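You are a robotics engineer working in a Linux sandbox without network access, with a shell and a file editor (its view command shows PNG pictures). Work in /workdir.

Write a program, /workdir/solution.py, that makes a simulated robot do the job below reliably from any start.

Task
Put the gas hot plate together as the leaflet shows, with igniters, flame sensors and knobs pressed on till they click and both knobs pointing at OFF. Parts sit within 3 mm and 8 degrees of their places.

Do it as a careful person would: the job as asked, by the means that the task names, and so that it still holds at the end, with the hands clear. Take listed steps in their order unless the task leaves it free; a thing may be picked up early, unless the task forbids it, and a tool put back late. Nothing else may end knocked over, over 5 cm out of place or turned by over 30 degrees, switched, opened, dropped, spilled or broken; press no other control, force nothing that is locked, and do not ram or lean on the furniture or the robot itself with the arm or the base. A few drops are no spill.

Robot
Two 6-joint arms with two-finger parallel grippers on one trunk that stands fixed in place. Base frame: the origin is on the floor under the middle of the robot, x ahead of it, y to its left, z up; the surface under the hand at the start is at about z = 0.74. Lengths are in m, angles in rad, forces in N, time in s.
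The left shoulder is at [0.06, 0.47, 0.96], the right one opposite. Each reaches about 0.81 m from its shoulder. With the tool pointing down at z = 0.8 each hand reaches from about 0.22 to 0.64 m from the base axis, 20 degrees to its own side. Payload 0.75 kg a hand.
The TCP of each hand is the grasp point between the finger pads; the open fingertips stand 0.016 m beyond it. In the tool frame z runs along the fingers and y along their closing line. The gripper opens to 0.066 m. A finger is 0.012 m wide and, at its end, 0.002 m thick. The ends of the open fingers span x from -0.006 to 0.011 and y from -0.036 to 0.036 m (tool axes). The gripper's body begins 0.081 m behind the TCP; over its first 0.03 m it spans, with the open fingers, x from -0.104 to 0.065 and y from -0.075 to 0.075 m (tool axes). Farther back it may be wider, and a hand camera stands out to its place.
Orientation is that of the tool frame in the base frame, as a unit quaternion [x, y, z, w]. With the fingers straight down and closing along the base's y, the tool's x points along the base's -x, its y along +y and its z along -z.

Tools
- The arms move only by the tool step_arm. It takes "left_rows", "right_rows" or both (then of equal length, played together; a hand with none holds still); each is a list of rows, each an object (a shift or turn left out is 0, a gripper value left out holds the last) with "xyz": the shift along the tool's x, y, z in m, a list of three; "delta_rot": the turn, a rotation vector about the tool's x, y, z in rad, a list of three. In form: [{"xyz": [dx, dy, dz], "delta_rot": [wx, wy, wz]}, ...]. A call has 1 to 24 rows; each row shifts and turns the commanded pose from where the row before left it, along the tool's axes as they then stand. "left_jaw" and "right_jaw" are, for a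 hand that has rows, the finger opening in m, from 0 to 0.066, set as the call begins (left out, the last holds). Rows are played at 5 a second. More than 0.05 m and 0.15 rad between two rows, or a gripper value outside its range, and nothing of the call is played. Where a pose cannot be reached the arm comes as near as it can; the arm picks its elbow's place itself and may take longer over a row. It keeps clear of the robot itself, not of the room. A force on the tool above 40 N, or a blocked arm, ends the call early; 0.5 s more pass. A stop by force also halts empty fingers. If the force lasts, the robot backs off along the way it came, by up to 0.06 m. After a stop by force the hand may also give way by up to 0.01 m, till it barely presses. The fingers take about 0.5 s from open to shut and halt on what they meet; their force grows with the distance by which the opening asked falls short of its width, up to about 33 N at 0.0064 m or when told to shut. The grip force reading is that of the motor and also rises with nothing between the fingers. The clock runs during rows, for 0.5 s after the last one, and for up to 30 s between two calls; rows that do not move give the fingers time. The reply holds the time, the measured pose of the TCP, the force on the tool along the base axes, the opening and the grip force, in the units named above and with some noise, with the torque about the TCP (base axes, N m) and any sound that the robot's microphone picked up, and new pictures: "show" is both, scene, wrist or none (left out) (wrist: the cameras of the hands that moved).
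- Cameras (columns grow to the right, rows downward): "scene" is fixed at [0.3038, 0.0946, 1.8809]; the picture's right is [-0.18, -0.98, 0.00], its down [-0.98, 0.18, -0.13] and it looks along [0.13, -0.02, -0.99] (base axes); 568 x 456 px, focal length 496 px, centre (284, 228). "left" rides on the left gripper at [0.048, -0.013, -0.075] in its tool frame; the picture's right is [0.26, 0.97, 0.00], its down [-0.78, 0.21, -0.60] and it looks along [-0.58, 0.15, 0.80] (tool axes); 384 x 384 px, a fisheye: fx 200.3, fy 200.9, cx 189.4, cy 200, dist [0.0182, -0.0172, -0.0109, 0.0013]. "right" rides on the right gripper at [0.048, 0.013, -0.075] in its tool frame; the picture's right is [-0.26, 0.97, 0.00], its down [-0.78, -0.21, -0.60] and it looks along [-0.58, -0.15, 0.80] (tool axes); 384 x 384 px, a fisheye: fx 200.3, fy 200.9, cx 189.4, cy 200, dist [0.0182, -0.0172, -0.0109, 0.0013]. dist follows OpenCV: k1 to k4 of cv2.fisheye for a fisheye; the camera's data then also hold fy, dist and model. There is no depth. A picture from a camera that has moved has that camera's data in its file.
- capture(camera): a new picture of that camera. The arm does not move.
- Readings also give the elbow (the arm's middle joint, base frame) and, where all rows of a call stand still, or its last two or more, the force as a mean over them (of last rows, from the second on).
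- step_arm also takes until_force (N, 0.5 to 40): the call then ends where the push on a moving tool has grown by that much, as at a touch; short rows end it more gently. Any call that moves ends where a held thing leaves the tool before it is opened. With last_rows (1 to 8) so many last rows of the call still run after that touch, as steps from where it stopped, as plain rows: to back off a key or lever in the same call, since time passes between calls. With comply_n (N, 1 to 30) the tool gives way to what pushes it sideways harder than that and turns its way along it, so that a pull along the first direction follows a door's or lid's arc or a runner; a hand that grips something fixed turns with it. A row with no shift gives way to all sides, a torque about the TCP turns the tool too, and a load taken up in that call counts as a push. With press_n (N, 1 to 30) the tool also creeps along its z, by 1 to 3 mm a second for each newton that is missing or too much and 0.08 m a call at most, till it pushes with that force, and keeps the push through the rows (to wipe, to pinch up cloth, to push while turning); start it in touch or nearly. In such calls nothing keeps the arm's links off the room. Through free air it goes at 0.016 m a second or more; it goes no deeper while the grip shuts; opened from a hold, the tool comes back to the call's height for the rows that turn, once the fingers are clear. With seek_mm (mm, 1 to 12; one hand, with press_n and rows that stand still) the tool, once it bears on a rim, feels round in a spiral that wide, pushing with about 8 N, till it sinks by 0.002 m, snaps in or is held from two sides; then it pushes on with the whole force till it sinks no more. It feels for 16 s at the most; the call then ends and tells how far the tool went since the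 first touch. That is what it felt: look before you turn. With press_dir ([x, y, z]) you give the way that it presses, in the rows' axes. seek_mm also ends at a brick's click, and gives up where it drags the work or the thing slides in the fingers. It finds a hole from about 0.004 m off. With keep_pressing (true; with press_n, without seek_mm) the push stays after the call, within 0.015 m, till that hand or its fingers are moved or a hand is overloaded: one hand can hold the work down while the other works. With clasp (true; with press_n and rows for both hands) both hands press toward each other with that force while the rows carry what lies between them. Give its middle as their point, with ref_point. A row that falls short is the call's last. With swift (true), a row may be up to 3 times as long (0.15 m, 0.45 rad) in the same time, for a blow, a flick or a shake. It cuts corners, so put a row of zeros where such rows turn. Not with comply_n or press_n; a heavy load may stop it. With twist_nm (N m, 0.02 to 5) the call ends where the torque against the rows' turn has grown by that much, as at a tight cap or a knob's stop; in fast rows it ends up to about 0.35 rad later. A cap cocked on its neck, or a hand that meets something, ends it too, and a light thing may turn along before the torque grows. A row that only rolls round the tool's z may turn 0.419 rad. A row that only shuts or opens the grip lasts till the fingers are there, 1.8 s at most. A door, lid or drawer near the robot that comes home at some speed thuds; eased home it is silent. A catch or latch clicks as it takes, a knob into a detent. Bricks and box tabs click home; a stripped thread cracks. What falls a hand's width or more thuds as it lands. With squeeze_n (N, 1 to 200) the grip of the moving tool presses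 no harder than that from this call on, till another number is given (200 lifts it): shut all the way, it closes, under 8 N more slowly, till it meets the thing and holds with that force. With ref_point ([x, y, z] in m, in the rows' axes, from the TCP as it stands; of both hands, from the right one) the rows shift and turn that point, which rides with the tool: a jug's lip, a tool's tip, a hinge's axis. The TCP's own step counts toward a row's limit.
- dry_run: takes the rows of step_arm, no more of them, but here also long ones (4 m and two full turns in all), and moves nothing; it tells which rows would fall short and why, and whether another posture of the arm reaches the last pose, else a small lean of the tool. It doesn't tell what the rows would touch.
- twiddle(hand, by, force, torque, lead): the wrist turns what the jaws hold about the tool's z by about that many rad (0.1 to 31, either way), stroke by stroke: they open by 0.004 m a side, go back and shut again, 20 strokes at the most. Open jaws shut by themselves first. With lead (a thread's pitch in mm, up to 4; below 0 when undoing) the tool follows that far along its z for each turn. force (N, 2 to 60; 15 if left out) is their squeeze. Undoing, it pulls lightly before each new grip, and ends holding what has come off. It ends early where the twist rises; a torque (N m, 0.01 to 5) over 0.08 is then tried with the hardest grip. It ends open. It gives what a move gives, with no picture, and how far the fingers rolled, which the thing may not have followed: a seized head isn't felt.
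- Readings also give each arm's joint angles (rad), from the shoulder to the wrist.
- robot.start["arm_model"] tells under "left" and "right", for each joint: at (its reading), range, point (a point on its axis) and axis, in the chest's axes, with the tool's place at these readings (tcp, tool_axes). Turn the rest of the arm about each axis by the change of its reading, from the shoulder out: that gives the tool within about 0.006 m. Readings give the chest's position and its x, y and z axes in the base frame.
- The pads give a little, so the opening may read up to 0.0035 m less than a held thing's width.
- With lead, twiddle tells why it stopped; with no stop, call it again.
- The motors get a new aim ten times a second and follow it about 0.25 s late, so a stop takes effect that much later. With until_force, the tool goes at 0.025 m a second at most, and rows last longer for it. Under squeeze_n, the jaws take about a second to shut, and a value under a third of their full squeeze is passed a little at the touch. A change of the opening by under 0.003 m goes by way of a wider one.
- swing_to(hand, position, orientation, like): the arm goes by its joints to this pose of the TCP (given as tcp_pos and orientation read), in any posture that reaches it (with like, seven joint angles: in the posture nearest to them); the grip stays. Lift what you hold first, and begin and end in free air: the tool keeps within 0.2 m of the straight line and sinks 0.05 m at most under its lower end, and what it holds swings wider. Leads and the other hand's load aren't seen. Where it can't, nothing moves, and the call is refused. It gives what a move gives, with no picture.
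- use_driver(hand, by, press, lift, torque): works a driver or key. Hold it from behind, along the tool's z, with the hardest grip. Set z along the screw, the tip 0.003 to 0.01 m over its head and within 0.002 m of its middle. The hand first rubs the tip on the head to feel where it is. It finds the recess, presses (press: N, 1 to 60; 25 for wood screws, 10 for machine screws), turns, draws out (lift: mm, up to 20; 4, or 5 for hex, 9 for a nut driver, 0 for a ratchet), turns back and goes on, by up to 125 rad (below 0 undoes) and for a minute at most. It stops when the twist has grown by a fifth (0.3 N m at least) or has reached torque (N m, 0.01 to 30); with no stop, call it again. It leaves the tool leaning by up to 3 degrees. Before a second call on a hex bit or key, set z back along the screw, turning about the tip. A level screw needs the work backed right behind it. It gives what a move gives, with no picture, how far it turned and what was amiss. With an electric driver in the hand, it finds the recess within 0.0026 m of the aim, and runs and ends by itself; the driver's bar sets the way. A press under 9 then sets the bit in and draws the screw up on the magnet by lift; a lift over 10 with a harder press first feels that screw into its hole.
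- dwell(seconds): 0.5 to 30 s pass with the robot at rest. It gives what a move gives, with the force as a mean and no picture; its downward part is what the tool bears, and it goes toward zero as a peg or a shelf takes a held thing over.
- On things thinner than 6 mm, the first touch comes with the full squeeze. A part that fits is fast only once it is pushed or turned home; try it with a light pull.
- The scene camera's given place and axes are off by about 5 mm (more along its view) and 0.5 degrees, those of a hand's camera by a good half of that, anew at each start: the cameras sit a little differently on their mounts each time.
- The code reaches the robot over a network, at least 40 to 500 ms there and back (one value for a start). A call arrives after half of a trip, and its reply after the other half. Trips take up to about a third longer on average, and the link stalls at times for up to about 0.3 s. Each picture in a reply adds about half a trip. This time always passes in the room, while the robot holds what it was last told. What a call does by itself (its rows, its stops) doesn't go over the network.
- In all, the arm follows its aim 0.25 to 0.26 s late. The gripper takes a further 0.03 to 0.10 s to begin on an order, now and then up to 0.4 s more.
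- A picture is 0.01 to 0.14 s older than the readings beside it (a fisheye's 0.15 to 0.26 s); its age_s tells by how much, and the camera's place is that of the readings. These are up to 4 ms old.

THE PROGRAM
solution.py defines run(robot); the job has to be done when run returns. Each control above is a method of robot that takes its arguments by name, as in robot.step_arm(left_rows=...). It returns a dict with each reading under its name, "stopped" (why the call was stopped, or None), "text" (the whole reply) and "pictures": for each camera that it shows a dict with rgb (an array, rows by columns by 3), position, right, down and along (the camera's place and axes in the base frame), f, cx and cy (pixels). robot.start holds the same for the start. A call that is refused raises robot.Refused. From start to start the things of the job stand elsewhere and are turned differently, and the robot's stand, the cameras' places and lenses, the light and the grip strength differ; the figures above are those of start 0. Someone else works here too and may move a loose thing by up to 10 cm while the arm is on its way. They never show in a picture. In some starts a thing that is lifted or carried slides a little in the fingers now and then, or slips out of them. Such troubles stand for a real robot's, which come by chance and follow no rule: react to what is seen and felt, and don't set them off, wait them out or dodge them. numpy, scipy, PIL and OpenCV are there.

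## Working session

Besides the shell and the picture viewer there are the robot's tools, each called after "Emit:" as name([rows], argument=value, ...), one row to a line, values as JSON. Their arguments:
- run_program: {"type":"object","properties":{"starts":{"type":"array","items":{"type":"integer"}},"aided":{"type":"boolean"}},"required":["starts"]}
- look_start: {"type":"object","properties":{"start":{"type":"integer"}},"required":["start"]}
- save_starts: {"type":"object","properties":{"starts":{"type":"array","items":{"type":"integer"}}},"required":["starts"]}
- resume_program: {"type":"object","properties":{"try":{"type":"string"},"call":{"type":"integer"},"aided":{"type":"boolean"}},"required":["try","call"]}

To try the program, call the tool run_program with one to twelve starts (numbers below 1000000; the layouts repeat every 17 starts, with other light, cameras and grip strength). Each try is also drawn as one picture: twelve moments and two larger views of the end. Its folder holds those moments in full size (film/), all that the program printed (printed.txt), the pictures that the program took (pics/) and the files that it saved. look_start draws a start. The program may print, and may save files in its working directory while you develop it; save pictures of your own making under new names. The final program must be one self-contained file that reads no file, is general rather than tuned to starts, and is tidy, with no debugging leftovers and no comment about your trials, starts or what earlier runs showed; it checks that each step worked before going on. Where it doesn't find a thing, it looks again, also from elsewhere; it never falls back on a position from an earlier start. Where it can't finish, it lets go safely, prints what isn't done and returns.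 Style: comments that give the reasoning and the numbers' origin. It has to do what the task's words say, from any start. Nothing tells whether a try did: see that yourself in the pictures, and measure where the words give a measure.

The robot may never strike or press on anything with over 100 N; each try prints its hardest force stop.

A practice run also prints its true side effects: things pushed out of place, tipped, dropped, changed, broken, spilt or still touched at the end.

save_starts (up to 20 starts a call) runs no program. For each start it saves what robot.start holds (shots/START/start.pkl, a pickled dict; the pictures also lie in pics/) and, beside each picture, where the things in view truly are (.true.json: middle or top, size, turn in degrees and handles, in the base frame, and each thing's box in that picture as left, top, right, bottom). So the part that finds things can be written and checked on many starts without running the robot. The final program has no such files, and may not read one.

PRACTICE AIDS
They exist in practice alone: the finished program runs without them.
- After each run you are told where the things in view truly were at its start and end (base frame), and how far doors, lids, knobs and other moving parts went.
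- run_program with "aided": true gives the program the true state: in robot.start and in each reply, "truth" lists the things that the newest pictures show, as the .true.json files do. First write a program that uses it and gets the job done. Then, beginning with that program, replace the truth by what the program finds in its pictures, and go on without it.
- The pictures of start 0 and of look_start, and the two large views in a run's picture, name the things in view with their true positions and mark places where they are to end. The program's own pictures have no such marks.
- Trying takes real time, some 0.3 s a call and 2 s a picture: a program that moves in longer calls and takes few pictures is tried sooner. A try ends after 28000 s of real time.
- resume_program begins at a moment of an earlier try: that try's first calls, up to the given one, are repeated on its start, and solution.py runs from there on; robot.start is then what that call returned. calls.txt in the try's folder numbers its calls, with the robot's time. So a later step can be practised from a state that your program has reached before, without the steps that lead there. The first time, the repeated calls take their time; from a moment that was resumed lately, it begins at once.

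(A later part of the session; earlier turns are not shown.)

```bash
cd /workdir && f=runs/031_start110/trace.txt; awk '$1>=16 && $1<=190' $f | grep -vE "travel|ease|look@[0-9]+ [-0-9. ]*$" | sed -E 's/(e head|l head|p ring|grate|ll cap|ge cap|knob|sensor)\[[^]]*\][0-9]+ ?//g' | cut -c1-175
```

```text
16 found gniter[-179  -55    2]0 gniter[-180   85   -7]90 
16 route igniter left tilt 90 17.3 [-15.   5.  62.] q [-1.   0.5  2.  -0.   0.7  2.1]
19   spot igniter q0.89 m12 lean 90 [-0.8 -0.7 -0.9 -0.  -0.  -1.9]
28   look@28 - - grip [-0.7  0.4  1.3 -0.5  0.1  2.2] n1 q0.54 w8.1
31   look@31 0.46 - grip [-0.8  0.5  1.1 -0.5 -0.   2.2] n2 q0.71 w8.1 miss [ 1.3 -1.6 25.8 -0.4 -0.9  0. ]
35   look@35 0.66 - grip [-0.8  0.4  0.9 -0.4 -0.   2.4] n3 q0.69 w8.1 miss [-0.6 -0.2  8.2  0.   0.2 -0. ]
37   land True [-0.1  1.   1.3]
39 route igniter left tilt 10 0.0  q [-0.8  0.7  1.3 -0.   1.  -0.1]
41   spot igniter q0.32 m-10 lean 90 [-14.8  -4.2   3.5   1.1  89.9  -0.3]
41   MISHAP it is not where it was
42 CIRCLE [0.4 0.1 0.8] 4
46 found gniter[-179  -55    2]0 gniter[ -24 -103   68]90
46 route igniter left tilt 0 0.4  q [-1.1  0.8  1.3  0.   1.  -1.2]
47   spot igniter q0.80 m10 lean 0 [ 1.6  0.3 -0.  -0.   0.2  0. ]
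55   look@55 - 0.85 grip [ 0.8  0.4 -0.7  0.9  1.3  0.2] n1 q0.74 w8.5
56   look@56 0.95 - grip [ 0.7  0.4 -0.8  1.   2.   0.2] n2 q0.71 w8.5 miss [-4.2 -1.3 27.8  0.7  0.9  0. ]
59   look@59 0.95 - grip [ 0.7  0.4 -0.9  1.   2.2  0.2] n3 q0.71 w8.5 miss [ 0.6 -0.3 11.6 -0.   0.2  0. ]
60   ! heard: snap
61   land True [ 0.4 -0.1 -0.2]
63   judge igniter 1 1 0.80 [ 0.6 -0.2  0.   0.   0.1  0. ]
63 === mount igniter -95 cpu 46 clock 187.2
63 route igniter right tilt 45 3.0  q [0.7 0.7 1.6 1.1 0.7 1.3]
65   spot igniter q0.45 m-2 lean 0 [  2.8  -9.4  -5.7 -89.9  -2.1  -0.1]
65   MISHAP it is not where it was
66 CIRCLE [ 0.4 -0.   0.8] 4
71 found gniter[ 67 -62  67]90
71 route igniter None None inf  
71   MISHAP no hold reaches it
72 CIRCLE [0.5 0.  0.8] 4
76 found 
76 SURVEY
76 OVERLOOK
78 locate True 0.93 0.91 [501.3  66.    8.8 446.5  65.4   8.6]
91 found gniter[-25 107  66]90
91 route igniter left tilt 45 3.8  q [-0.4  0.5  1.9 -1.2  0.8 -1.1]
93   spot igniter q0.38 m-8 lean 90 [ 0.1  0.2  0.   0.1  0.  -2.4]
101   MISHAP the fingers missed it
102 route igniter left tilt 50 4.5  q [-0.4  0.5  1.9 -1.   0.7 -1.3]
103   spot igniter q0.54 m1 lean 0 [ 2.  18.  -3.9 88.9  0.3  0. ]
103 route igniter left tilt 35 1.1  q [-0.5  0.4  1.9 -0.9  0.6  1.5]
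105   spot igniter q0.38 m-14 lean 90 [-1.9 13.4  5.3 89.6 -5.2  0. ]
105   MISHAP it is not where it was
106 CIRCLE [0.4 0.2 0.8] 4
110 found 
110 SURVEY
110 OVERLOOK
112 locate True 0.94 0.91 [500.4  66.3  10.1 445.6  65.7  10. ]
125 found gniter[ 98 105  66]90
125 route igniter None None inf  
125   MISHAP no hold reaches it
126 CIRCLE [0.5 0.2 0.8] 4
130 found gniter[ 36 101  76]0
130 route igniter left tilt 30 1.7  q [-0.8  0.6  1.6  0.6  0.8 -1.5]
132   spot igniter q0.87 m9 lean 2 [-1.  -4.7  3.1  1.3 -0.8 -0. ]
143   ! heard: pop
143   look@143 0.86 0.85 grip [ 0.4  0.5 -0.2  0.8  3.1 -0.7] n1 q0.86 w8.4 miss [ 2.3  0.9 22.6 -0.6  2.3 -0. ]
144   look@144 0.83 0.79 grip [ 0.5  0.5 -0.3  0.8  3.4 -0.7] n2 q0.71 w8.4 miss [-1.6  0.5 28.8  0.5  0.4  0. ]
149   look@149 0.84 0.87 grip [ 0.6  0.5 -0.4  0.9  3.6 -0.7] n3 q0.81 w8.4 miss [-0.9  0.8 10.4  0.5  0.7  0. ]
151   look@151 0.84 0.84 grip [ 0.6  0.4 -0.4  1.   3.6 -0.8] n4 q0.79 w8.4 miss [ 0.4 -0.1 12.7  0.4  0.4 -0. ]
153   land True [ 0.8 -0.7  1.7]
154   ! the left tool went since the first touch: [0.0003, 0.0003, -0.0009] heard: snap stopped in row 2 (left hand): it sank and bears again, or is held from two sides; the c
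154   seek 10 [ 2.  -1.  -0.6]
156   judge igniter 1 1 0.74 [ 1.3 -0.3  0.1 -0.1  0.1  0. ]
156 === mount flame sensor 95 cpu 145 clock 508.1
156 route flame sensor left tilt 10 0.1  q [-0.   0.4  2.1 -0.2  0.5  0.6]
159   spot flame sensor q0.67 m5 lean 0 [ 0.5 -0.9 -0.7  0.1  0.  -0. ]
166   look@166 0.94 - grip [-0.3  0.   0.8 -0.9 -1.1  0.2] n1 q0.76 w8.5
167   look@167 0.87 - grip [-0.2  0.1  0.9 -1.2 -1.6  0.3] n2 q0.83 w8.5 miss [ 0.9  1.4 26.1  0.1 -0.6  0. ]
172   look@172 0.82 - grip [-0.2  0.1  1.  -1.3 -1.4  0.3] n3 q0.78 w8.5 miss [ 1.   0.4 11.6  0.4 -0.1 -0. ]
174   land True [0.5 0.1 0.5]
175   ! the left tool went since the first touch: [0.0004, -0.0003, -0.0008] heard: snap stopped in row 2 (left hand): it sank and bears again, or is held from two sides; the 
175   seek 10 [ 1.3 -0.5 -1.9]
177   judge flame sensor 1 1 0.82 [ 0.3 -0.2 -0.  -0.  -0.1  0. ]
177 === mount flame sensor -95 cpu 147 clock 546.1
177 route flame sensor right tilt 30 0.8  q [ 0.1  0.5  1.9  0.9  0.5 -1.8]
181   spot flame sensor q0.73 m9 lean 0 [-0.2  1.   0.1  0.   0.1 -0. ]
```

```bash
cd /workdir && f=runs/031_start115/trace.txt; awk '$1>=300 && $1<=621' $f | grep -vE "travel|look@[0-9]+ [-0-9. ]*$" | grep -vE "ease . True" | cut -c1-165 | head -90
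```

```text
304   look@304 0.81 0.83 grip [ 1.6 -0.1  1.1 -0.1  0.4 -0.1] n3 q0.59 w5.6 miss [-3.3 -0.6  9.1 -0.5  1.   0.2]
309   look@309 0.73 0.81 grip [ 1.6 -0.1  1.1 -0.1  0.6 -0.1] n4 q0.68 w5.6 miss [ 1.   1.1 19.3 -0.1  0.3 -0.1]
314   look@314 0.74 0.82 grip [ 1.6 -0.1  1.2 -0.1  0.6 -0.1] n5 q0.66 w5.6 miss [ 0.6  1.7 20.5 -0.   0.2 -0. ]
320   judge grate 1 0 0.73 0.72 [ 2.4  0.3 -0.6 -0.1 -0.  -0.1]
320 CIRCLE [ 0.6 -0.1  0.8] 2
322   judge grate 1 0 0.73 0.73 [ 2.6  0.3 -0.6 -0.1 -0.  -0.2]
322   MISHAP it does not sit right
323 route grate right tilt 25 0.1  q [ 0.6  0.8  0.9  0.1  1.  -0.3]
324   spot grate q0.68 m91 lean 0 [-0.3 -0.4  0.  -0.   0.1  0.1]
335   look@335 0.71 0.83 grip [ 3.8 -0.  -0.1  0.4 -0.1  0.1] n1 q0.66 w5.6 miss [ 0.5  0.  17.9 -0.6  0.4 -0.1]
336   look@336 0.74 0.85 grip [ 3.6 -0.1 -0.1  0.4  0.2  0.1] n2 q0.67 w5.6 miss [-0.1 -2.5 24.7 -0.7  0.8 -0.2]
341   look@341 0.72 0.81 grip [ 3.5 -0.1  0.2  0.4  0.4  0.1] n3 q0.54 w5.6 miss [ 0.2  1.3  8.6 -0.3  0.4  0.2]
346   look@346 0.79 0.83 grip [ 3.6 -0.1  0.2  0.5  0.4  0.1] n4 q0.56 w5.6 miss [-1.1 -0.2 13.6 -0.4  0.5  0.2]
352   judge grate 1 0 0.69 0.68 [ 1.9  1.3 -0.6  0.  -0.1 -0.1]
352 CIRCLE [ 0.6 -0.1  0.8] 2
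354   judge grate 1 0 0.72 0.70 [ 2.   1.3 -0.7 -0.  -0.2 -0.3]
354   MISHAP it does not sit right
355 route grate right tilt 25 0.1  q [ 0.6  0.8  0.9  0.1  0.9 -0.3]
356   spot grate q0.64 m70 lean 0 [-0.2 -0.1  0.1 -0.   0.3  0.2]
366   look@366 0.71 0.83 grip [ 0.3  0.  -2.1  0.1 -0.2  0.6] n1 q0.71 w5.6 miss [ 3.1  0.3 19.4 -0.2  0.6 -0.6]
367   look@367 0.72 0.84 grip [ 0.4  0.  -2.2  0.  -0.4  0.7] n2 q0.72 w5.6 miss [ 2.9 -0.5 28.3 -0.   0.4 -0.2]
372   look@372 0.73 0.84 grip [ 0.3  0.  -2.   0.1 -0.3  0.5] n3 q0.64 w5.6 miss [-0.9  0.5 10.  -0.6  0.5  0.2]
376   MISHAP it caught on a rim
378   look@378 0.72 0.84 grip [ 0.1 -0.  -2.2  0.   0.   0.5] n4 q0.43 w5.6 miss [ 3.8 -2.6 22.1 -0.2  1.2 -0.3]
383   look@383 0.76 0.83 grip [-0.1  0.  -2.4 -0.   0.5  0.5] n5 q0.49 w5.6 miss [-0.9  0.1  8.5 -0.4  0.9 -0.2]
387   MISHAP it caught on a rim
389   look@389 0.74 0.83 grip [ 0.3 -0.  -2.  -0.1  1.9  0.4] n6 q0.72 w5.6 miss [ 0.5 -2.6 19.4 -1.   2.2 -0.3]
394   look@394 0.77 0.86 grip [ 0.1 -0.  -1.7  0.   2.2  0.3] n7 q0.60 w5.6 miss [-2.8 -1.   7.3 -0.7  1.   0.1]
398   look@398 0.73 0.83 grip [ 0.2 -0.  -1.8  0.1  1.9  0.3] n8 q0.67 w5.6 miss [-0.3 -0.2 16.8 -0.2  0.3  0. ]
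404   judge grate 1 0 0.66 0.66 [ 2.7  1.3 -0.4 -0.2 -0.3  0. ]
404 CIRCLE [ 0.6 -0.1  0.8] 2
406   judge grate 1 0 0.71 0.71 [ 3.   1.3 -0.5 -0.1 -0.2  0.2]
406   MISHAP it does not sit right
407 route grate right tilt 25 0.2  q [ 0.6  0.8  0.9  0.1  1.  -0.3]
408   spot grate q0.65 m71 lean 0 [-0.4 -0.4  0.1  0.   0.2  0.2]
419   look@419 0.71 0.82 grip [ 0.5 -0.  -1.7  0.1 -0.2  0.1] n1 q0.70 w5.6 miss [ 2.6 -0.4 17.  -0.3  0.4  0.5]
420   look@420 0.72 0.84 grip [ 0.5 -0.  -1.8 -0.  -0.2  0.3] n2 q0.74 w5.6 miss [ 1.5 -1.7 28.3 -0.1  0.4 -0.5]
425   look@425 0.79 0.83 grip [ 0.4 -0.1 -1.6  0.1  0.1  0.2] n3 q0.63 w5.6 miss [-1.1  0.4  9.1 -0.6  0.6  0.1]
431   judge grate 1 0 0.67 0.65 [ 1.8  0.6 -0.2 -0.2 -0.2 -0.5]
431 CIRCLE [ 0.6 -0.1  0.8] 2
433   judge grate 1 0 0.69 0.69 [ 2.   0.6 -0.5 -0.1 -0.2 -0.5]
433   MISHAP it does not sit right
434 route grate right tilt 25 0.1  q [ 0.6  0.8  0.9  0.1  0.9 -0.3]
435   spot grate q0.68 m87 lean 0 [-0.2 -0.1  0.  -0.   0.2  0.2]
444   MISHAP the fingers met something
445 route grate right tilt 30 0.3  q [ 0.6  0.8  1.1  0.1  0.8 -0.3]
446   spot grate q0.69 m102 lean 0 [ 0.1  0.2 -0.2  0.1 -0.2 -0.1]
455   look@455 0.82 0.81 grip [1.4 0.  0.2 0.1 0.1 0.1] n1 q0.61 w5.6 miss [-2.9 -0.2 14.1 -0.8  1.1 -0.4]
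456   ! stopped in row 7 (right hand): the held thing left the tool; the commanded pose is now the measured one
456   MISHAP the way was cut short
457 CIRCLE [ 0.6 -0.1  0.9] 4
463 found knob[-176  387    6]35 knob[-138 -401   19]33
463 SURVEY
463 OVERLOOK
465 locate True 0.73 0.93 [610.8  13.2   5.3 555.9  11.7   3.9]
478 found knob[-177  387    7]34 knob[-138 -400   20]39
478 SURVEY
478 OVERLOOK
480 locate True 0.72 0.93 [611.5  13.9   5.9 556.6  12.4   4.6]
493 found knob[-177  387    6]35 knob[-142 -397   12]0
493 SURVEY
493 OVERLOOK
495 locate True 0.71 0.93 [612.   14.3   6.3 557.2  12.9   5.1]
508 found knob[-177  387    7]34 knob[-147 -396   20]35
508 SURVEY
508 OVERLOOK
510 locate True 0.69 0.93 [612.4  14.7   6.6 557.6  13.2   5.5]
523 found knob[-176  387    7]34 knob[-142 -397   12]0
523 SURVEY
523 OVERLOOK
525 locate True 0.69 0.93 [612.7  14.9   6.7 557.9  13.5   5.6]
538 found knob[-177  387    6]34 knob[-139 -401   19]32
538 SURVEY
538 OVERLOOK
540 locate True 0.66 0.93 [612.9  15.1   6.9 558.2  13.7   5.9]
553 found grate[ 73  10 115]14 knob[-177  387    7]35 knob[-142 -397   20]32
553 route grate left tilt 50 3.9  q [-0.5  0.9  0.9 -0.5  0.7  0.6]
555   spot grate q0.30 m-99 lean 10 [ 13.1 -16.8  14.5 -13.3 -13.8 -37.9]
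555   MISHAP it is not where it was
556 CIRCLE [0.6 0.  0.9] 4
560 found knob[-177  387    7]35 knob[-142 -397   20]32
560 SURVEY
560 OVERLOOK
562 locate True 0.65 0.93 [613.2  15.3   7.1 558.4  13.9   6.1]
575 found knob[-177  387    6]34 knob[-142 -397   13]0
575 SURVEY
575 OVERLOOK
577 locate True 0.65 0.93 [613.3  15.4   7.2 558.6  14.    6.2]
590 found knob[-177  387    7]33 knob[191  62   8]25
590 SURVEY
```

```bash
cd /workdir && ls . src dev runs | head -120 && wc -l src/* && cat src/g_find*
```

```text
.:
__pycache__
dev
ov.py
ov2.py
pics
runs
shots
solution.py
src
start0
tmp
tr.py

dev:
ba.py
boardsim.py
chk.py
e1.py
e2.py
e3.py
e4.py
e5.py
e6.py
final.sh
findbench.py
findstat.py
fing.py
fing2.py
judgeb.py
k2.py
kin.py
lib0.py
lib1.py
lie.py
liesim.py
load.py
locate.py
m0.py
m1.py
m2.py
mk.sh
mlog.py
mont.py
movesim.py
par.py
plansim.py
plot.py
presses.py
rec.py
shapes.py
slide.py
solution_030.py
sub.py
tools.py
vis.py
x0.py
x1.py
x2.py
x3.py
x4.py
x5.py
x6.py

runs:
002_start9
003_start0
004_start4
005_start1
005_start2
005_start4
006_start4
007_start4
008_start11
008_start2
008_start5
009_start4
010_start4
011_start4
012_start0
012_start1
012_start10
012_start13
012_start16
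012_start3
012_start6
012_start7
012_start8
013_start2
014_start2
015_start2
016_start2
016_start5
017_start5
018_start2
019_start0
019_start1
019_start3
019_start5
019_start7
019_start9
020_start21
020_start28
020_start29
020_start31
020_start32
021_start10
021_start11
021_start12
021_start13
021_start14
021_start15
021_start16
021_start4
021_start6
021_start7
021_start8
022_start34
022_start37
022_start39
  112 src/a_geom.py
  141 src/b_solids.py
   76 src/c1_shapes.py
  102 src/c2_parts.py
  189 src/d_fit.py
  248 src/e_arm.py
   88 src/f_rig.py
  262 src/g_find.py
  173 src/h_plan.py
  395 src/i_job.py
 1786 total


# ---------------------------------------------------------------- finding things

def grid(low, high, pitch, z=0.0):
    x, y = np.meshgrid(np.arange(low[0], high[0], pitch), np.arange(low[1], high[1], pitch), indexing='ij')
    return np.dstack([x, y, np.full_like(x, z)])


def log_colours(view, points):
    """In logarithms, differences between places don't depend on exposure or colour cast."""
    uv = view.project(points)
    return np.log(sample(view.rgb.astype(np.float32), uv) + 8), view.shows(uv)


def beyond(points, pose, half):
    """How far points lie outside a rectangle, seen from above; below zero inside."""
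    return (np.abs(at(inv(pose), points)[..., :2]) - half).max(-1)


def floor_under(points, rig, inset=0.0):
    return np.select([beyond(points, rig.case, CASE_HALF) < -inset, beyond(points, rig.board, BOARD_HALF) < -inset],
                     [CASE_Z, BOARD_Z], TABLE_Z)


def find_rectangle(view, z, half, tone, around, reach):
    """x, y and yaw at which a rectangle's inside has most more of a tone than its outside."""
    pitch = 4 * MM
    points = grid(around - 0.7, around + 0.7, pitch, z)
    image, seen = log_colours(view, points)
    image = image @ TONES[tone]
    image = np.clip(image, *np.percentile(image[seen], (50, 96)))
    image = (image - image.min()) * seen
    near = np.abs(points[..., :2] - around).max(-1) < reach
    offsets, best = grid([-0.48] * 2, [0.481] * 2, pitch), (-np.inf,)
    for yaw in np.arange(-30, 31, 2) * DEG:
        outside = beyond(offsets, turn(Z * yaw), half)
        inner, outer = (-0.03 < outside) & (outside < 0), (0 < outside) & (outside < 0.03)
        score = np.where(near, cv2.filter2D(image, -1, inner / inner.sum() - outer / outer.sum()), -1)
        best = max(best, (score.max(), *points.reshape(-1, 3)[score.argmax(), :2], yaw))
    return np.array(best[1:])


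# Brightness, red over green and green over blue, as logarithms of the ratio to the mat's.
# Each tone has a mean and a deviation on these axes, sampled from pictures of the parts.
COLOUR_AXES = np.array([[1 / 3, 1, 0], [1 / 3, -1, 1], [1 / 3, 0, -1]], np.float32)
COLOURS = {ANY: ((0.2, 0.24, -0.11), (2, 0.12, 0.15)), DARK: ((-0.6, 0.25, -0.12), (0.6, 0.1, 0.12)),
           LIGHT: ((0.65, 0.21, -0.1), (0.35, 0.1, 0.12)), BRASS: ((-0.1, 0.42, 0.68), (0.8, 0.2, 0.35)),
           COPPER: ((-0.35, 0.52, 0.25), (0.5, 0.2, 0.25))}


class Overview:
    """Views blended into one picture from above, in colours relative to the mat's.
    The loose parts that are known already are left out."""

    PITCH = 2 * MM

    def __init__(self, bench, views, height):
        rig = bench.rig
        known = np.vstack([np.zeros(3)] + [at(part.pose, part.kind.dots) for part in bench.parts if part.seat is None])
        self.points = at(rig.board, grid((-0.25, -0.60), (0.32, 0.50), self.PITCH))
        floor = floor_under(self.points, rig)
        self.points[..., 2] = np.where(floor == CASE_Z, CASE_Z + 0.012, BOARD_Z) + height
        total, self.weight = np.zeros(self.points.shape, np.float32), np.full(floor.shape, 1e-6, np.float32)
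        for view in map(copy.copy, views):
            covered = np.zeros(view.clear.shape, np.uint8)
            uv = view.project(known)
            covered[tuple(np.rint(uv[view.shows(uv)]).astype(int).T[::-1])] = 1
            view.clear = view.clear & (cv2.dilate(covered, np.ones((5, 5) if view.hand else (3, 3), np.uint8)) == 0)
            colours, seen = log_colours(view, self.points)
            seen[seen] = unhidden(self.points[seen], pos(view.pose), [(CASE[:2], rig.case)])
            mat = seen & (floor == BOARD_Z)
            if mat.sum() > 500:
                # Near, steep views count most; each fades out toward its borders.
                sight = pos(view.pose) - self.points
                sharpness = view.focal[0] * MM * sight[..., 2] / (sight * sight).sum(-1)
                fade = cv2.distanceTransform(seen.astype(np.uint8), cv2.DIST_L2, 3).clip(0, 8) / 8
                weight = (fade ** 2 * sharpness ** 3 * (1 if view.hand else 0.1)).astype(np.float32)
                total += (colours - np.median(colours[mat], 0)) * weight[..., None]
                self.weight += weight
        nearest = ndimage.distance_transform_edt(self.weight < 1e-3, return_distances=False, return_indices=True)
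        self.image = (total / self.weight[..., None])[tuple(nearest)]

    def score(self, kind):
        """How well a round patch of the kind's colour stands out on nearly all sides."""
        body, *around = (radius * MM / self.PITCH for radius in kind.radii)
        image = cv2.GaussianBlur(self.image, (0, 0), 0.7) @ COLOUR_AXES
        mean, deviation = COLOURS[kind.tone]
        likely = np.exp(-0.5 * (((image - mean) / deviation) ** 2).sum(-1)) * (self.weight > 1e-3)
        steps = []
        for angle in evenly(16):
            def slid(picture, radius):
                way = np.c_[np.eye(2), radius * np.array([np.cos(angle), np.sin(angle)])]
                return cv2.warpAffine(picture.astype(np.float32), way, picture.shape[1::-1])
            own = slid(image, body)
            step = np.min([np.linalg.norm(own - slid(image, radius), axis=-1) for radius in around], 0)
            steps.append(slid(likely, body) * step / (step + 0.2))
        return np.sort(steps, 0)[2:9].mean(0)


def is_bare_head(kind, fit):
    """Whether a supposed cap is a head, which has nearly the same outline. The logarithm
    of green over blue is about 0.1 on a cap and 0.85 on brass."""
    top = at(fit.pose, kind.dots[None, kind.dots[:, 2] > kind.height - MM])
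    tints = np.vstack([colours[seen] for colours, seen in (log_colours(view, top) for view in fit.views)])
    return kind in CAPS and len(tints) > 0 and np.median(tints @ COLOUR_AXES[:, 2]) > 0.5


class Part:
    def __init__(self, kind, pose):
        self.kind, self.pose, self.seat, self.clicked = kind, pose, None, False

    @property
    def middle(self):
        return at(self.pose, self.kind.middle)


class Bench:
    """What lies where."""

    def __init__(self, rig):
        self.rig, self.parts = rig, []
        self.mishaps = []      # the arms and holds that have failed with the present part
        self.dismissed = []    # the parts that weren't where they were thought to be

    def loose(self, kind):
        return [part for part in self.parts if part.kind is kind and part.seat is None]

    def seated(self, seat):
        return next((part for part in self.parts if part.seat is seat), None)

    def dismiss(self, part):
        self.parts.remove(part)
        self.dismissed.append(part)

    def letdowns(self, kind, pose):
        """How often a part of the kind was sought in vain at this place."""
        return sum(part.kind is kind and apart(part.middle, at(pose, kind.middle)) < 0.012 for part in self.dismissed)

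    def follow_case(self):
        for part in self.parts:
            if part.seat is not None:
                part.pose = self.rig.case @ part.seat

    def near(self, point, reach, but=None):
        """The things that may hide something around a point."""
        things = [(CASE if beyond(point, self.rig.case, CASE_HALF) < 0 else CASE[:2], self.rig.case)]
        if beyond(point, self.rig.board, BOARD_HALF) > 0:
            things.append((BOARD, self.rig.board))
        return things + [(part.kind.shape, part.pose) for part in self.parts
                         if part is not but and norm(part.middle - point) < reach + part.kind.radius]

    def dots(self, but=None):
        """Points on the case and on the parts."""
        return np.vstack([at(self.rig.case, CASE_DOTS)]
                         + [at(part.pose, part.kind.dots) for part in self.parts if part is not but])

    def unlikely(self, kind, pose, prop):
        """Counts against a pose that floats higher than a prop could hold it, or sticks in board
        or case by more than a fit errs."""
        depth = max(-solid.distance(at(inv(place) @ pose, kind.dots))
                    for solid, place in ((BOARD[0], self.rig.board), (CASE[1], self.rig.case)))
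        gap = self.gap_under(kind, pose)
        return 0.5 * ((gap - np.clip(gap, 0, prop)) / (1.5 * MM)) ** 2 + 3 * max(0, depth / MM - 1) ** 2

    def gap_under(self, kind, pose):
        dots = at(pose, kind.dots)
        # What is near a step may be on either side of it; no part lies above the floor at its middle.
        floor = np.minimum(floor_under(dots, self.rig, 2 * MM), floor_under(dots.mean(0), self.rig))
        return (dots[:, 2] - floor).min()

    def lowered(self, kind, axes, point):
        pose = frame(axes, point) @ shift(-kind.middle)
        return shift(-Z * self.gap_under(kind, pose)) @ pose

    def spot(self, kind, views, point, but=None):
        """The best fit near a point, among all the ways in which the kind can lie."""
        views = [view for view in views if view.shows(view.project(point))]
        views = sorted(views, key=lambda view: norm(pos(view.pose) - point) / view.focal[0])[:3]
        if not views:
            return Fit(views, kind.shape, shift(point), np.eye(6))
        others, finalists, dots = self.near(point, kind.radius + 0.03, but), [], self.dots(but)
        # A part that has fallen may lie on whatever stands here.
        under = dots[apart(dots, point) < kind.radius, 2] - floor_under(point, self.rig)
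        for lean, prop in itertools.product(kind.leans, {0.0, under[under > 2 * MM].max(initial=0)}):
            # On its foot or on its side a part lies level; over an edge its slant is open.
            level = not (prop or 0 < lean < 1)
            cov = spread((5, 5, 1.5), (1, 1, 10)) if level else spread((5, 5, 3 + prop / MM / 3), (9, 9, 10))
            fits = []
            for toward, yaw in itertools.product(evenly(12 if lean > 1 else 6 if lean else 1), kind.yaws):
                pose = self.lowered(kind, rot(rot(Z * toward) @ Y * lean) @ rot(Z * yaw), point)
                pose = shift(Z * prop / 2) @ pose
                fits.append(Fit(views[:2], kind.shape, pose, cov, others, at(pose, kind.middle)).search(128, 4))
            fits = sorted(fits, key=lambda fit: -fit.merit)[:3]
            if but and prop and not lean:
                fits.append(Fit(views, kind.shape, but.pose, spread(2, 4), others, but.middle))
            for fit in fits:
                fit.views = views
                fit.search().settle()
            if lean > 1:
                # A lying pin looks much the same end for end.
                pose = max(fits, key=lambda fit: fit.merit).pose
                pose = about(np.r_[0, 0, 0, Z * np.pi], at(pose, 0.77 * kind.middle)) @ pose
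                fits.append(Fit(views, kind.shape, pose, cov / 4, others, at(pose, kind.middle)).search().settle())
            for fit in fits:
                fit.merit -= self.unlikely(kind, fit.pose, prop) + 3 * (lean > 0) + 3 * (prop > 0)
            finalists += fits
        best = max(finalists, key=lambda fit: fit.merit)
        best.quality *= not is_bare_head(kind, best)
        return best

    def missing(self, kind):
        return len(kind.seats) - sum(part.kind is kind for part in self.parts)

    def candidates(self, kind, score, points, views):
        """Fits the kind where its colour stands out most, till enough fits are beyond doubt."""
        peaks = (score == ndimage.maximum_filter(score, 11)) & (score > max(0.1, 0.4 * score.max()))
        sure = 0
        for count, i in enumerate(np.argsort(-score[peaks])[:10]):
            if sure >= self.missing(kind) and count > self.missing(kind) + (kind.radius < 0.03):
                return
            fit = self.spot(kind, views, points[peaks][i])
            # A few edge points fit anywhere, and from afar a pin has few; so colour counts too.
            share = fit.quality * fit.support / (fit.support + 10) - 0.15 * self.letdowns(kind, fit.pose)
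            sure += share > (0.6 if 0.01 < kind.radius < 0.03 else 0.45)
            yield share + score[peaks][i], kind, fit

    def find(self, views, around=None):
        """Looks for the missing parts, everywhere or only for clear ones around a point.
        Large ones go first, as they hide others; those that look alike compete for places."""
        for lot in ((*HEADS, GRATE, RING), (*CAPS, KNOB), (IGNITER, SENSOR)):
            lot, finds = [kind for kind in lot if self.missing(kind)], []
            if not lot:
                continue
            overviews = [Overview(self, views, height * MM) for height in (-4, 8, 20)]
            points = overviews[1].points
            if around is None:
                usual = (beyond(points, self.rig.board, BOARD_HALF) < 0.05) & (points[..., 2] < CASE_Z)
                odds = np.where(usual & self.free(points), 1, 0.7)
            else:
                odds = np.clip(1 - (apart(points, around) / 0.2) ** 2, 0, 1)
            # The rounded edge of the case shines like an igniter.
            odds[np.abs(beyond(points, self.rig.case, CASE_HALF) + 0.006) < 0.006] *= 0.3
            for kind in lot:
                score = np.max([overview.score(kind) for overview in overviews], 0) * odds * self.free(points, kind)
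                finds += self.candidates(kind, score, points, views)
            for _, kind, fit in sorted(finds, key=lambda find: -find[0]):
                least = 0.28 if around is None else kind.chance + 0.1 * self.letdowns(kind, fit.pose)
                clear = fit.quality > least and fit.support > 12
                if clear and self.missing(kind) and self.free(at(fit.pose, kind.middle), kind):
                    self.parts.append(Part(kind, fit.pose))

    def free(self, points, kind=None, but=None):
        """Which places are on the table and not taken by a known part. A part of a given kind
        may have fallen into a hollow one, or onto one of another colour."""
        x, y, _ = np.moveaxis(at(inv(self.rig.board), points), -1, 0)
        free = (x > TABLE_FRONT) & (x < LEAFLET_FOOT) & (y < TABLE_LEFT)
        for part in self.parts:
            alike = kind in (None, part.kind) or part.kind.tone == kind.tone and part.kind is not GRATE
            if alike and part is not but:
                free &= apart(points, part.middle) > part.kind.radius
        return free
```

```bash
cd /workdir && cat src/i_job*
```

```text
# ---------------------------------------------------------------- the job

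REACH = 0.555   # from the shoulder, with the fingers down and the elbow still bent


class Mishap(Exception):
    """A step didn't work; it can be tried again."""


def insist(worked, trouble):
    if not worked:
        raise Mishap(trouble)


def turned_like(kind, pose, like):
    """Of the poses that look the same as this one, the nearest to another."""
    own = inv(pose) @ like
    angle = np.arctan2(own[1, 0] - own[0, 1], own[0, 0] + own[1, 1])
    return pose @ turn(Z * (angle if kind.round else angle - wrap(angle, 2 * np.pi / len(kind.turns))))


class Grip:
    """A part in the fingers. Its pose in the tool's frame is checked in every picture."""

    # The pads centre the part and square it to themselves; it can only slide and swing between them.
    FIRM, SLID = spread((0.8, 0.5, 0.8), (2.5, 2.5, 3)), spread((4, 0.7, 4), (3, 9, 3))
    TRIES = 3    # at its seat, before it is set down for a new hold

    def __init__(self, part, move, guess):
        self.part, self.move, self.guess, self.pose = part, move, guess, guess
        self.cov, self.views, self.failures = self.FIRM, [], 0

    def fit(self, views, guess, cov):
        # The many edge points of a large part err together, so the pads get more say.
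        firm = min(1, 0.008 / self.part.kind.radius) ** 2
        return Fit(views, self.part.kind.shape, guess, cov * [1, firm, 1, firm, 1, 1], pivot=PAD)

    def watch(self, view, case):
        """Follows the part; case is the case's pose in the tool's frame."""
        view = copy.copy(view)
        view.pose, view.clear, view.blinds = view.hand.mount, view.lens, [(fingers(view.jaw), EYE), (CASE, case)]
        same = self.fit([view], self.pose, self.FIRM).settle((3, 2, 1.5))
        slid = self.fit([view], self.pose, self.SLID).search().settle()
        # Where contrast is poor, a wrong pose can fit up to about half of the outline.
        if slid.quality > max(same.quality + 0.15, 0.5) and slid.merit > same.merit + 3:
            self.guess, self.pose, self.cov, self.views = self.pose, slid.pose, self.SLID, []
        self.views.append(view)
        fit = self.fit(self.views[-3:], self.guess, self.cov)
        fit.pose = self.pose
        self.pose = fit.settle((3, 2, 1.5)).pose


class Job:
    # Hand poses for the survey: x, y in the board's frame, roll and tilt. The rolls and the
    # spread of reach let the filter tell the joints' errors apart.
    SURVEY = ((0.02, 0.11, 0, 8), (-0.09, 0.02, 25, 5), (-0.11, 0.19, -25, 0),
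              (-0.10, 0.38, -20, 0), (0.09, 0.39, -10, 0), (0.06, 0.25, 30, 6))

    def __init__(self, robot):
        self.robot, self.rig = robot, Rig(robot)
        self.bench, self.arm, self.surveys = Bench(self.rig), None, 0
        self.last_known = None    # the place of a part that has just gone missing

    # ---- moving about

    @staticmethod
    def parking(arm):
        """Ahead of the arm's own shoulder, clear of the board and of the other arm's reach."""
        side = np.sign(arm.chain.shoulder[1])
        return frame(pointing(side * 0.35), arm.chain.shoulder * [1, 1, 0] + [0.21, side * 0.08, 1.03])

    def use(self, arm):
        """One arm works at a time; the other waits beside the table."""
        if self.arm not in (None, arm):
            self.arm.travel(self.parking(self.arm), 0.93)
        self.arm = arm
        return arm

    def level(self):
        """A height that clears everything on the table."""
        held = self.arm.grip and self.arm.grip.part
        return 0.015 + max([CASE_Z + 0.018] + [at(part.pose, part.kind.dots)[:, 2].max()
                                               for part in self.bench.parts if part is not held])

    def shoot(self, point, roll, tilt):
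        """Takes a picture from a point, or from as near to it as the arm reaches in comfort."""
        arm = self.arm
        out = (point - arm.chain.shoulder) * [1, 1, 0]
        point = point - out * (1 - np.clip(norm(out), 0.25, REACH + 0.19 * np.sin(tilt)) / norm(out))
        pose = frame(pointing(arm.heading_to(point) + roll, tilt), point)
        insist(arm.travel(pose, point[2] - 0.02, JAW_OPEN, rest=2, picture=True), 'the way to a view was blocked')
        return arm.reply

    # ---- looking

    def look(self):
        """Learns from the newest picture where the hand, its load and the case are."""
        arm, rig = self.arm, self.rig
        view = rig.view(arm)
        rig.mask_fingers(view)
        if arm.grip:
            insist(arm.holds, 'it left the fingers')
            arm.grip.watch(view, inv(arm.pose) @ rig.case)
            arm.grip.part.pose = arm.pose @ arm.grip.pose
        view.has_case = self.align(view)[0]
        return view

    def align(self, view):
        """Fits the case and the mat to a view, and tells which of them fit."""
        rig, parts = self.rig, [(part.kind.shape, part.pose) for part in self.bench.parts]
        case = rig.observe(view, CASE, lambda: rig.case, parts)
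        mat = rig.observe(view, MAT, lambda: rig.board, [(CASE[:2], rig.case)] + parts)
        view.board = rig.board
        self.bench.follow_case()
        return case, mat

    def locate(self, view):
        """Seeks board and case anywhere in a picture. Tells whether their outlines bear it out."""
        rig = self.rig
        if view.hand is None:    # a hand's camera shows too little of the board
            rig.reset(rig.BOARD, find_rectangle(view, BOARD_Z, BOARD_HALF, GREEN, np.array([0.5, 0]), 0.25))
        rig.reset(rig.CASE, find_rectangle(view, CASE_Z, CASE_HALF, LIGHT, pos(rig.board)[:2], 0.18))
        self.bench.follow_case()
        return all(self.align(view))

    def overlook(self):
        """The scene camera's view with both hands parked; none where an arm then hides the case."""
        self.use(None)
        rig, view = self.rig, View(self.robot.capture(camera='scene')['pictures']['scene'])
        before = rig.state.copy(), rig.cov.copy()
        if self.locate(view):
            return [view]
        rig.state[:], rig.cov[:] = before
        self.bench.follow_case()
        return []

    def survey(self):
        """Each hand pictures its half of the board. That calibrates it and shows the parts.
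        A repeated survey looks from other places."""
        rig, views = self.rig, self.overlook()
        aside = rot(Z * 2.4 * self.surveys) @ X * 0.035 * (self.surveys > 0)
        self.surveys += 1
        for arm in rig.arms.values():
            self.use(arm)
            side = np.sign(arm.chain.shoulder[1])
            replies = [self.shoot(at(rig.board, [x, side * y, 0.178]) + aside, side * roll * DEG, tilt * DEG)
                       for x, y, roll, tilt in self.SURVEY]
            # Where each pixel takes its brightest value, the dark fingers stand before a light ground.
            view = rig.view(arm)
            view.rgb = np.max([reply['pictures'][arm.side]['rgb'] for reply in replies], 0)
            seen = rig.observe(view, finger_marks(view.jaw), lambda: arm.pose, least=0.8 ** self.surveys)
            insist(seen, 'the fingers cannot be made out')
            for reply in replies:
                arm.note(reply)
                views.append(self.look())
            if not any(view.has_case for view in views[-len(replies):]):
                self.locate(views[1 - len(replies)])    # taken from in front of the board's middle
                raise Mishap('the case is not where it was')
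        for view in views:
            view.pose = rig.board @ inv(view.board) @ view.pose
        self.bench.parts = [part for part in self.bench.parts if part.seat is not None]
        self.bench.find(views)

    def circle(self, point, count):
        """Pictures of a point, from some sides."""
        for angle in evenly(count):
            way = rot(Z * (self.arm.heading_to(point) + angle)) @ X
            eye = np.r_[point[:2], BOARD_Z + 0.178] - 0.06 * way
            # Far out the hand leans forward; else a finger would hide the same patch in all pictures.
            self.shoot(eye, 0, np.clip((apart(eye, self.arm.chain.shoulder) - REACH) / 0.19, 0, 0.35))
            yield self.look()

    def judge(self, part, seat, views):
        """Fits a part near its seat. Tells whether it is there, and whether it sits right: within
        the task's 3 mm and 8 degrees, less what the fit may err."""
        kind, place = part.kind, self.rig.case @ seat
        others = self.bench.near(part.middle, kind.radius + 0.03, part)
        cov = spread((2.5, 2.5, 0.4), (0.5, 0.5, 4))
        fit = Fit(views, kind.shape, place, cov, others).search().settle()
        if kind is KNOB:
            back = Fit(views, kind.shape, place @ turn(Z * np.pi), cov, others).search().settle()
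            fit = back if back.merit > fit.merit + 3 else fit
        if not part.clicked:
            # A free fit is always a little better. For a part on a rim it is far better, and higher.
            free = Fit(views, kind.shape, part.pose, spread(4, 7), others, part.middle).search().settle()
            fit = free if free.support > 1.25 * fit.support and free.pose[2, 3] > place[2, 3] - MM else fit
        part.pose = fit.pose
        miss = between(place, turned_like(kind, fit.pose, place))
        there = fit.quality > 0.3 and not is_bare_head(kind, fit)
        # Only a grate can lie flat and still be 3 mm off: it has the ring's play on top of its own.
        # A part that has passed once is taken up again only if it has clearly moved since.
        limit = 2.7 if part.seat is not None else 1.9 if kind is GRATE else 2.3
        off = norm([*miss[:2], max(miss[2], 0)])    # it can't lie deeper than its seat
        return there, (part.clicked or off < limit * MM) and norm(miss[3:]) < 5 * DEG

    def confirm(self, part, seat, views):
        """Makes sure that a part is on its seat; in doubt, from two more sides."""
        if not all(self.judge(part, seat, views)):
            there, right = self.judge(part, seat, views + list(self.circle(part.middle, 2)))
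            part.seat = None
            self.expect(part, there, 'it is not on its seat')
            insist(right, 'it does not sit right')
        part.seat = seat

    # ---- taking and placing

    def pick(self, part, seat):
        """Looks at the part from above, then from close by, and pinches it."""
        kind, bench, views = part.kind, self.bench, []
        for _ in range(4):
            move = Planner(bench, part).route(seat)
            self.expect(part, move.arm, 'no hold reaches it')
            arm, before = self.use(move.arm), part.pose
            bench.mishaps.append((arm, move.hold))
            hover = shift(way_out(move.tool) * HOVER) @ move.tool
            insist(arm.travel(hover, self.level(), move.hold.jaw, rest=2, picture=True), 'the way was blocked')
            views = [view for view in views if view.hand is arm] + [self.look()]
            fit = bench.spot(kind, views, part.middle, part)
            change = between(before, turned_like(kind, fit.pose, before))
            same = norm(change[:3]) < 8 * MM and norm(change[3:]) < 8 * DEG
            # By chance a given pose fits up to 0.3 of the outline.
            self.expect(part, fit.quality > (0.3 if same else kind.chance), 'it is not where it was')
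            part.pose = turned_like(kind, fit.pose, before)
            if same:
                break
            bench.mishaps.pop()
        else:
            raise Mishap('its pose stays unclear')
        hold = inv(before) @ move.tool
        insist(arm.ease(shift(way_out(move.tool) * 0.016) @ part.pose @ hold, True), 'the hand was stopped')
        views.append(self.look())
        cov = spread((2, 2, 1), (0.5, 0.5, 3)) if lean_of(part.pose) < 3 * DEG else spread(2, 4)
        others = bench.near(part.middle, kind.radius + 0.03, part)
        fit = Fit(views[-2:], kind.shape, part.pose, cov, others, part.middle).search().settle()
        self.expect(part, fit.quality > 0.3, 'it has moved')
        part.pose = fit.pose
        arm.ease(part.pose @ hold)
        miss = between(EYE, shift(-PAD) @ inv(arm.pose) @ part.pose @ hold @ shift(PAD))
        insist(norm(miss[:3]) < 4 * MM, 'the fingers met something')
        arm.play([STILL] * 3, 0)
        # The pads give and slant, so the opening reads up to 2.5 mm off a part's width.
        if not (arm.holds and abs(arm.jaw - move.hold.width) < 3 * MM):
            arm.play([STILL] * 3, move.hold.jaw)
            raise Mishap('the fingers missed it')
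        bench.mishaps.pop()
        part.clicked = False
        arm.grip = Grip(part, move, about(miss * [1, 0, 1, 0, 1, 0], PAD) @ inv(move.hold.pose))
        insist(arm.withdraw(0.025, picture=True), 'the lift was stopped')
        self.look()

    def expect(self, part, worked, trouble):
        """Where this fails, the part has to be found anew."""
        if not worked:
            self.bench.dismiss(part)
            self.last_known = part.middle
            raise Mishap(trouble)

    def put(self, seat):
        """Lines the held part up over its place by sight, lowers it and lets go."""
        arm, grip = self.arm, self.arm.grip
        part, kind = grip.part, grip.part.kind
        spot, tool = Planner(self.bench, part).landing(arm, seat)
        insist(tool is not None, 'there is no place for it')
        grip.failures += 1

        def place():
            return self.rig.case @ seat if spot is None else spot

        def goal(rise):
            return shift(Z * rise) @ place() @ chosen @ inv(grip.pose)

        def miss():
            return pos(arm.pose @ grip.pose) - pos(place())

        chosen, rises = inv(place()) @ tool @ grip.pose, kind.rises if spot is None else [5 * MM]
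        insist(arm.travel(goal(rises[0] + 0.02), self.level(), rest=2, picture=True), 'the way was cut short')
        if not self.look().has_case and spot is None and grip.failures == 1:
            self.overlook()
            self.use(arm)
            raise Mishap('the case is not where it was')
        for rise in rises:
            for _ in range(3):
                insist(arm.ease(goal(rise + 0.003), True), 'the hand was stopped')
                self.look()
                if norm(miss()[:2]) < 1.2 * MM:
                    break
        # A push bends the arm aside. That helps a part into a bore, but drags one that has play.
        arm.clicked = False
        insist(arm.ease(goal(MM)) if kind.wide else arm.land(goal(0)), 'the hand was stopped')
        if spot is None and kind.click:
            # A bore catches its pin from about 1.5 mm off. The snap begins within 3 mm of the seat.
            insist(arm.clicked or miss()[2] < 4 * MM or norm(miss()[:2]) < 2 * MM, 'it slid off the pin')
            for force in (10, 18):
                if not arm.clicked and (force == 10 or np.abs(miss()).max() < 4 * MM):
                    arm.seek(force)
            # A press beside the pin swings the part in the fingers, so it has to be taken anew.
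            grip.failures += Grip.TRIES
            insist(arm.clicked, 'it did not click')
        elif spot is None:
            if miss()[2] > 3 * MM and not kind.wide:
                arm.seek(6)
            insist(miss()[2] < 4.5 * MM, 'it caught on a rim')
        part.pose = arm.pose @ grip.pose
        self.release()
        part.clicked = kind.click and arm.clicked
        view = self.look()
        if spot is None:
            self.confirm(part, seat, [view])
            if kind.click and not part.clicked:
                part.seat = None
                raise Mishap('it popped off again')

    def release(self):
        """Opens only as far as for the pinch, so that the fingers miss the neighbours."""
        arm = self.arm
        jaw, arm.grip = arm.grip.move.hold.jaw, None
        arm.play([STILL] * 3, jaw)
        arm.withdraw(0.035, picture=True)

    def recover(self):
        """Gets clear after a mishap, and notes where a lost part must have fallen."""
        arm = self.arm
        # A touch may have pushed the case.
        self.rig.cov[Rig.CASE, Rig.CASE] += np.diag([2 * MM, 2 * MM, 0.01]) ** 2
        if arm:
            arm.learned[:] = 0
            if arm.grip and not arm.holds:
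                self.bench.parts.remove(arm.grip.part)
                self.last_known, arm.grip = at(arm.pose @ arm.grip.pose, arm.grip.part.kind.middle), None
            arm.withdraw(0.03)

    def advance(self, kind, seat):
        """Takes the next step toward having a part on its seat."""
        point, self.last_known = self.last_known, None
        if self.arm and self.arm.grip:
            self.put(seat)
        elif point is not None:
            self.bench.find(list(self.circle(point, 4)), point)
            if self.bench.missing(kind):
                self.survey()
        elif not self.bench.loose(kind):
            self.survey()
        else:
            # Of two like parts, each goes to the seat on its own side.
            side = self.rig.case[:3, 1] * seat[1, 3]
            self.pick(max(self.bench.loose(kind), key=lambda part: part.middle @ side), seat)

    def attempt(self, name, step, *details):
        """A refused call, or a fit that has nothing to go on, counts as a mishap too."""
        try:
            step(*details)
        except (Mishap, self.robot.Refused, ValueError, cv2.error) as trouble:
            print(f'{name}: {trouble}')
            self.recover()

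    def mount(self, kind, seat):
        """A part takes two steps, a detour two more and a loss three; 24 leave room for several."""
        self.bench.mishaps = []
        for _ in range(24):
            if not self.bench.seated(seat):
                self.attempt(kind.name, self.advance, kind, seat)
        return self.bench.seated(seat)

    def inspect(self):
        """A last look at the parts that lie on top, in case later work has moved one."""
        for side, arm in enumerate(self.rig.arms.values()):
            self.use(arm)
            views = list(self.circle(at(self.rig.case, pos(GRATE.seats[side]) * [0, 0.7, 0]), 2))
            for kind in (GRATE, KNOB):
                self.confirm(self.bench.seated(kind.seats[side]), kind.seats[side], views)

    def work(self):
        """Follows the leaflet, and stops at a part that won't go on: later ones would cover its seat."""
        self.locate(View(self.robot.start['pictures']['scene']))
        for arm in self.rig.arms.values():
            arm.swing(arm.joints_for(self.parking(arm)))
        steps = [(kind, seat) for kind in LEAFLET_ORDER for seat in kind.seats]
        for _ in range(3):
            if not all(self.mount(kind, seat) for kind, seat in steps):
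                break
            self.attempt('last look', self.inspect)
            if all(self.bench.seated(seat) for _, seat in steps):
                break
        for _ in range(3):
            if self.arm and self.arm.grip:
                self.attempt('setting down', self.put, None)
        self.use(None)
        left = [kind.name for kind, seat in steps if not self.bench.seated(seat)]
        print('Not on: ' + ', '.join(left) if left else 'The hot plate is put together.')


def run(robot):
    Job(robot).work()
```

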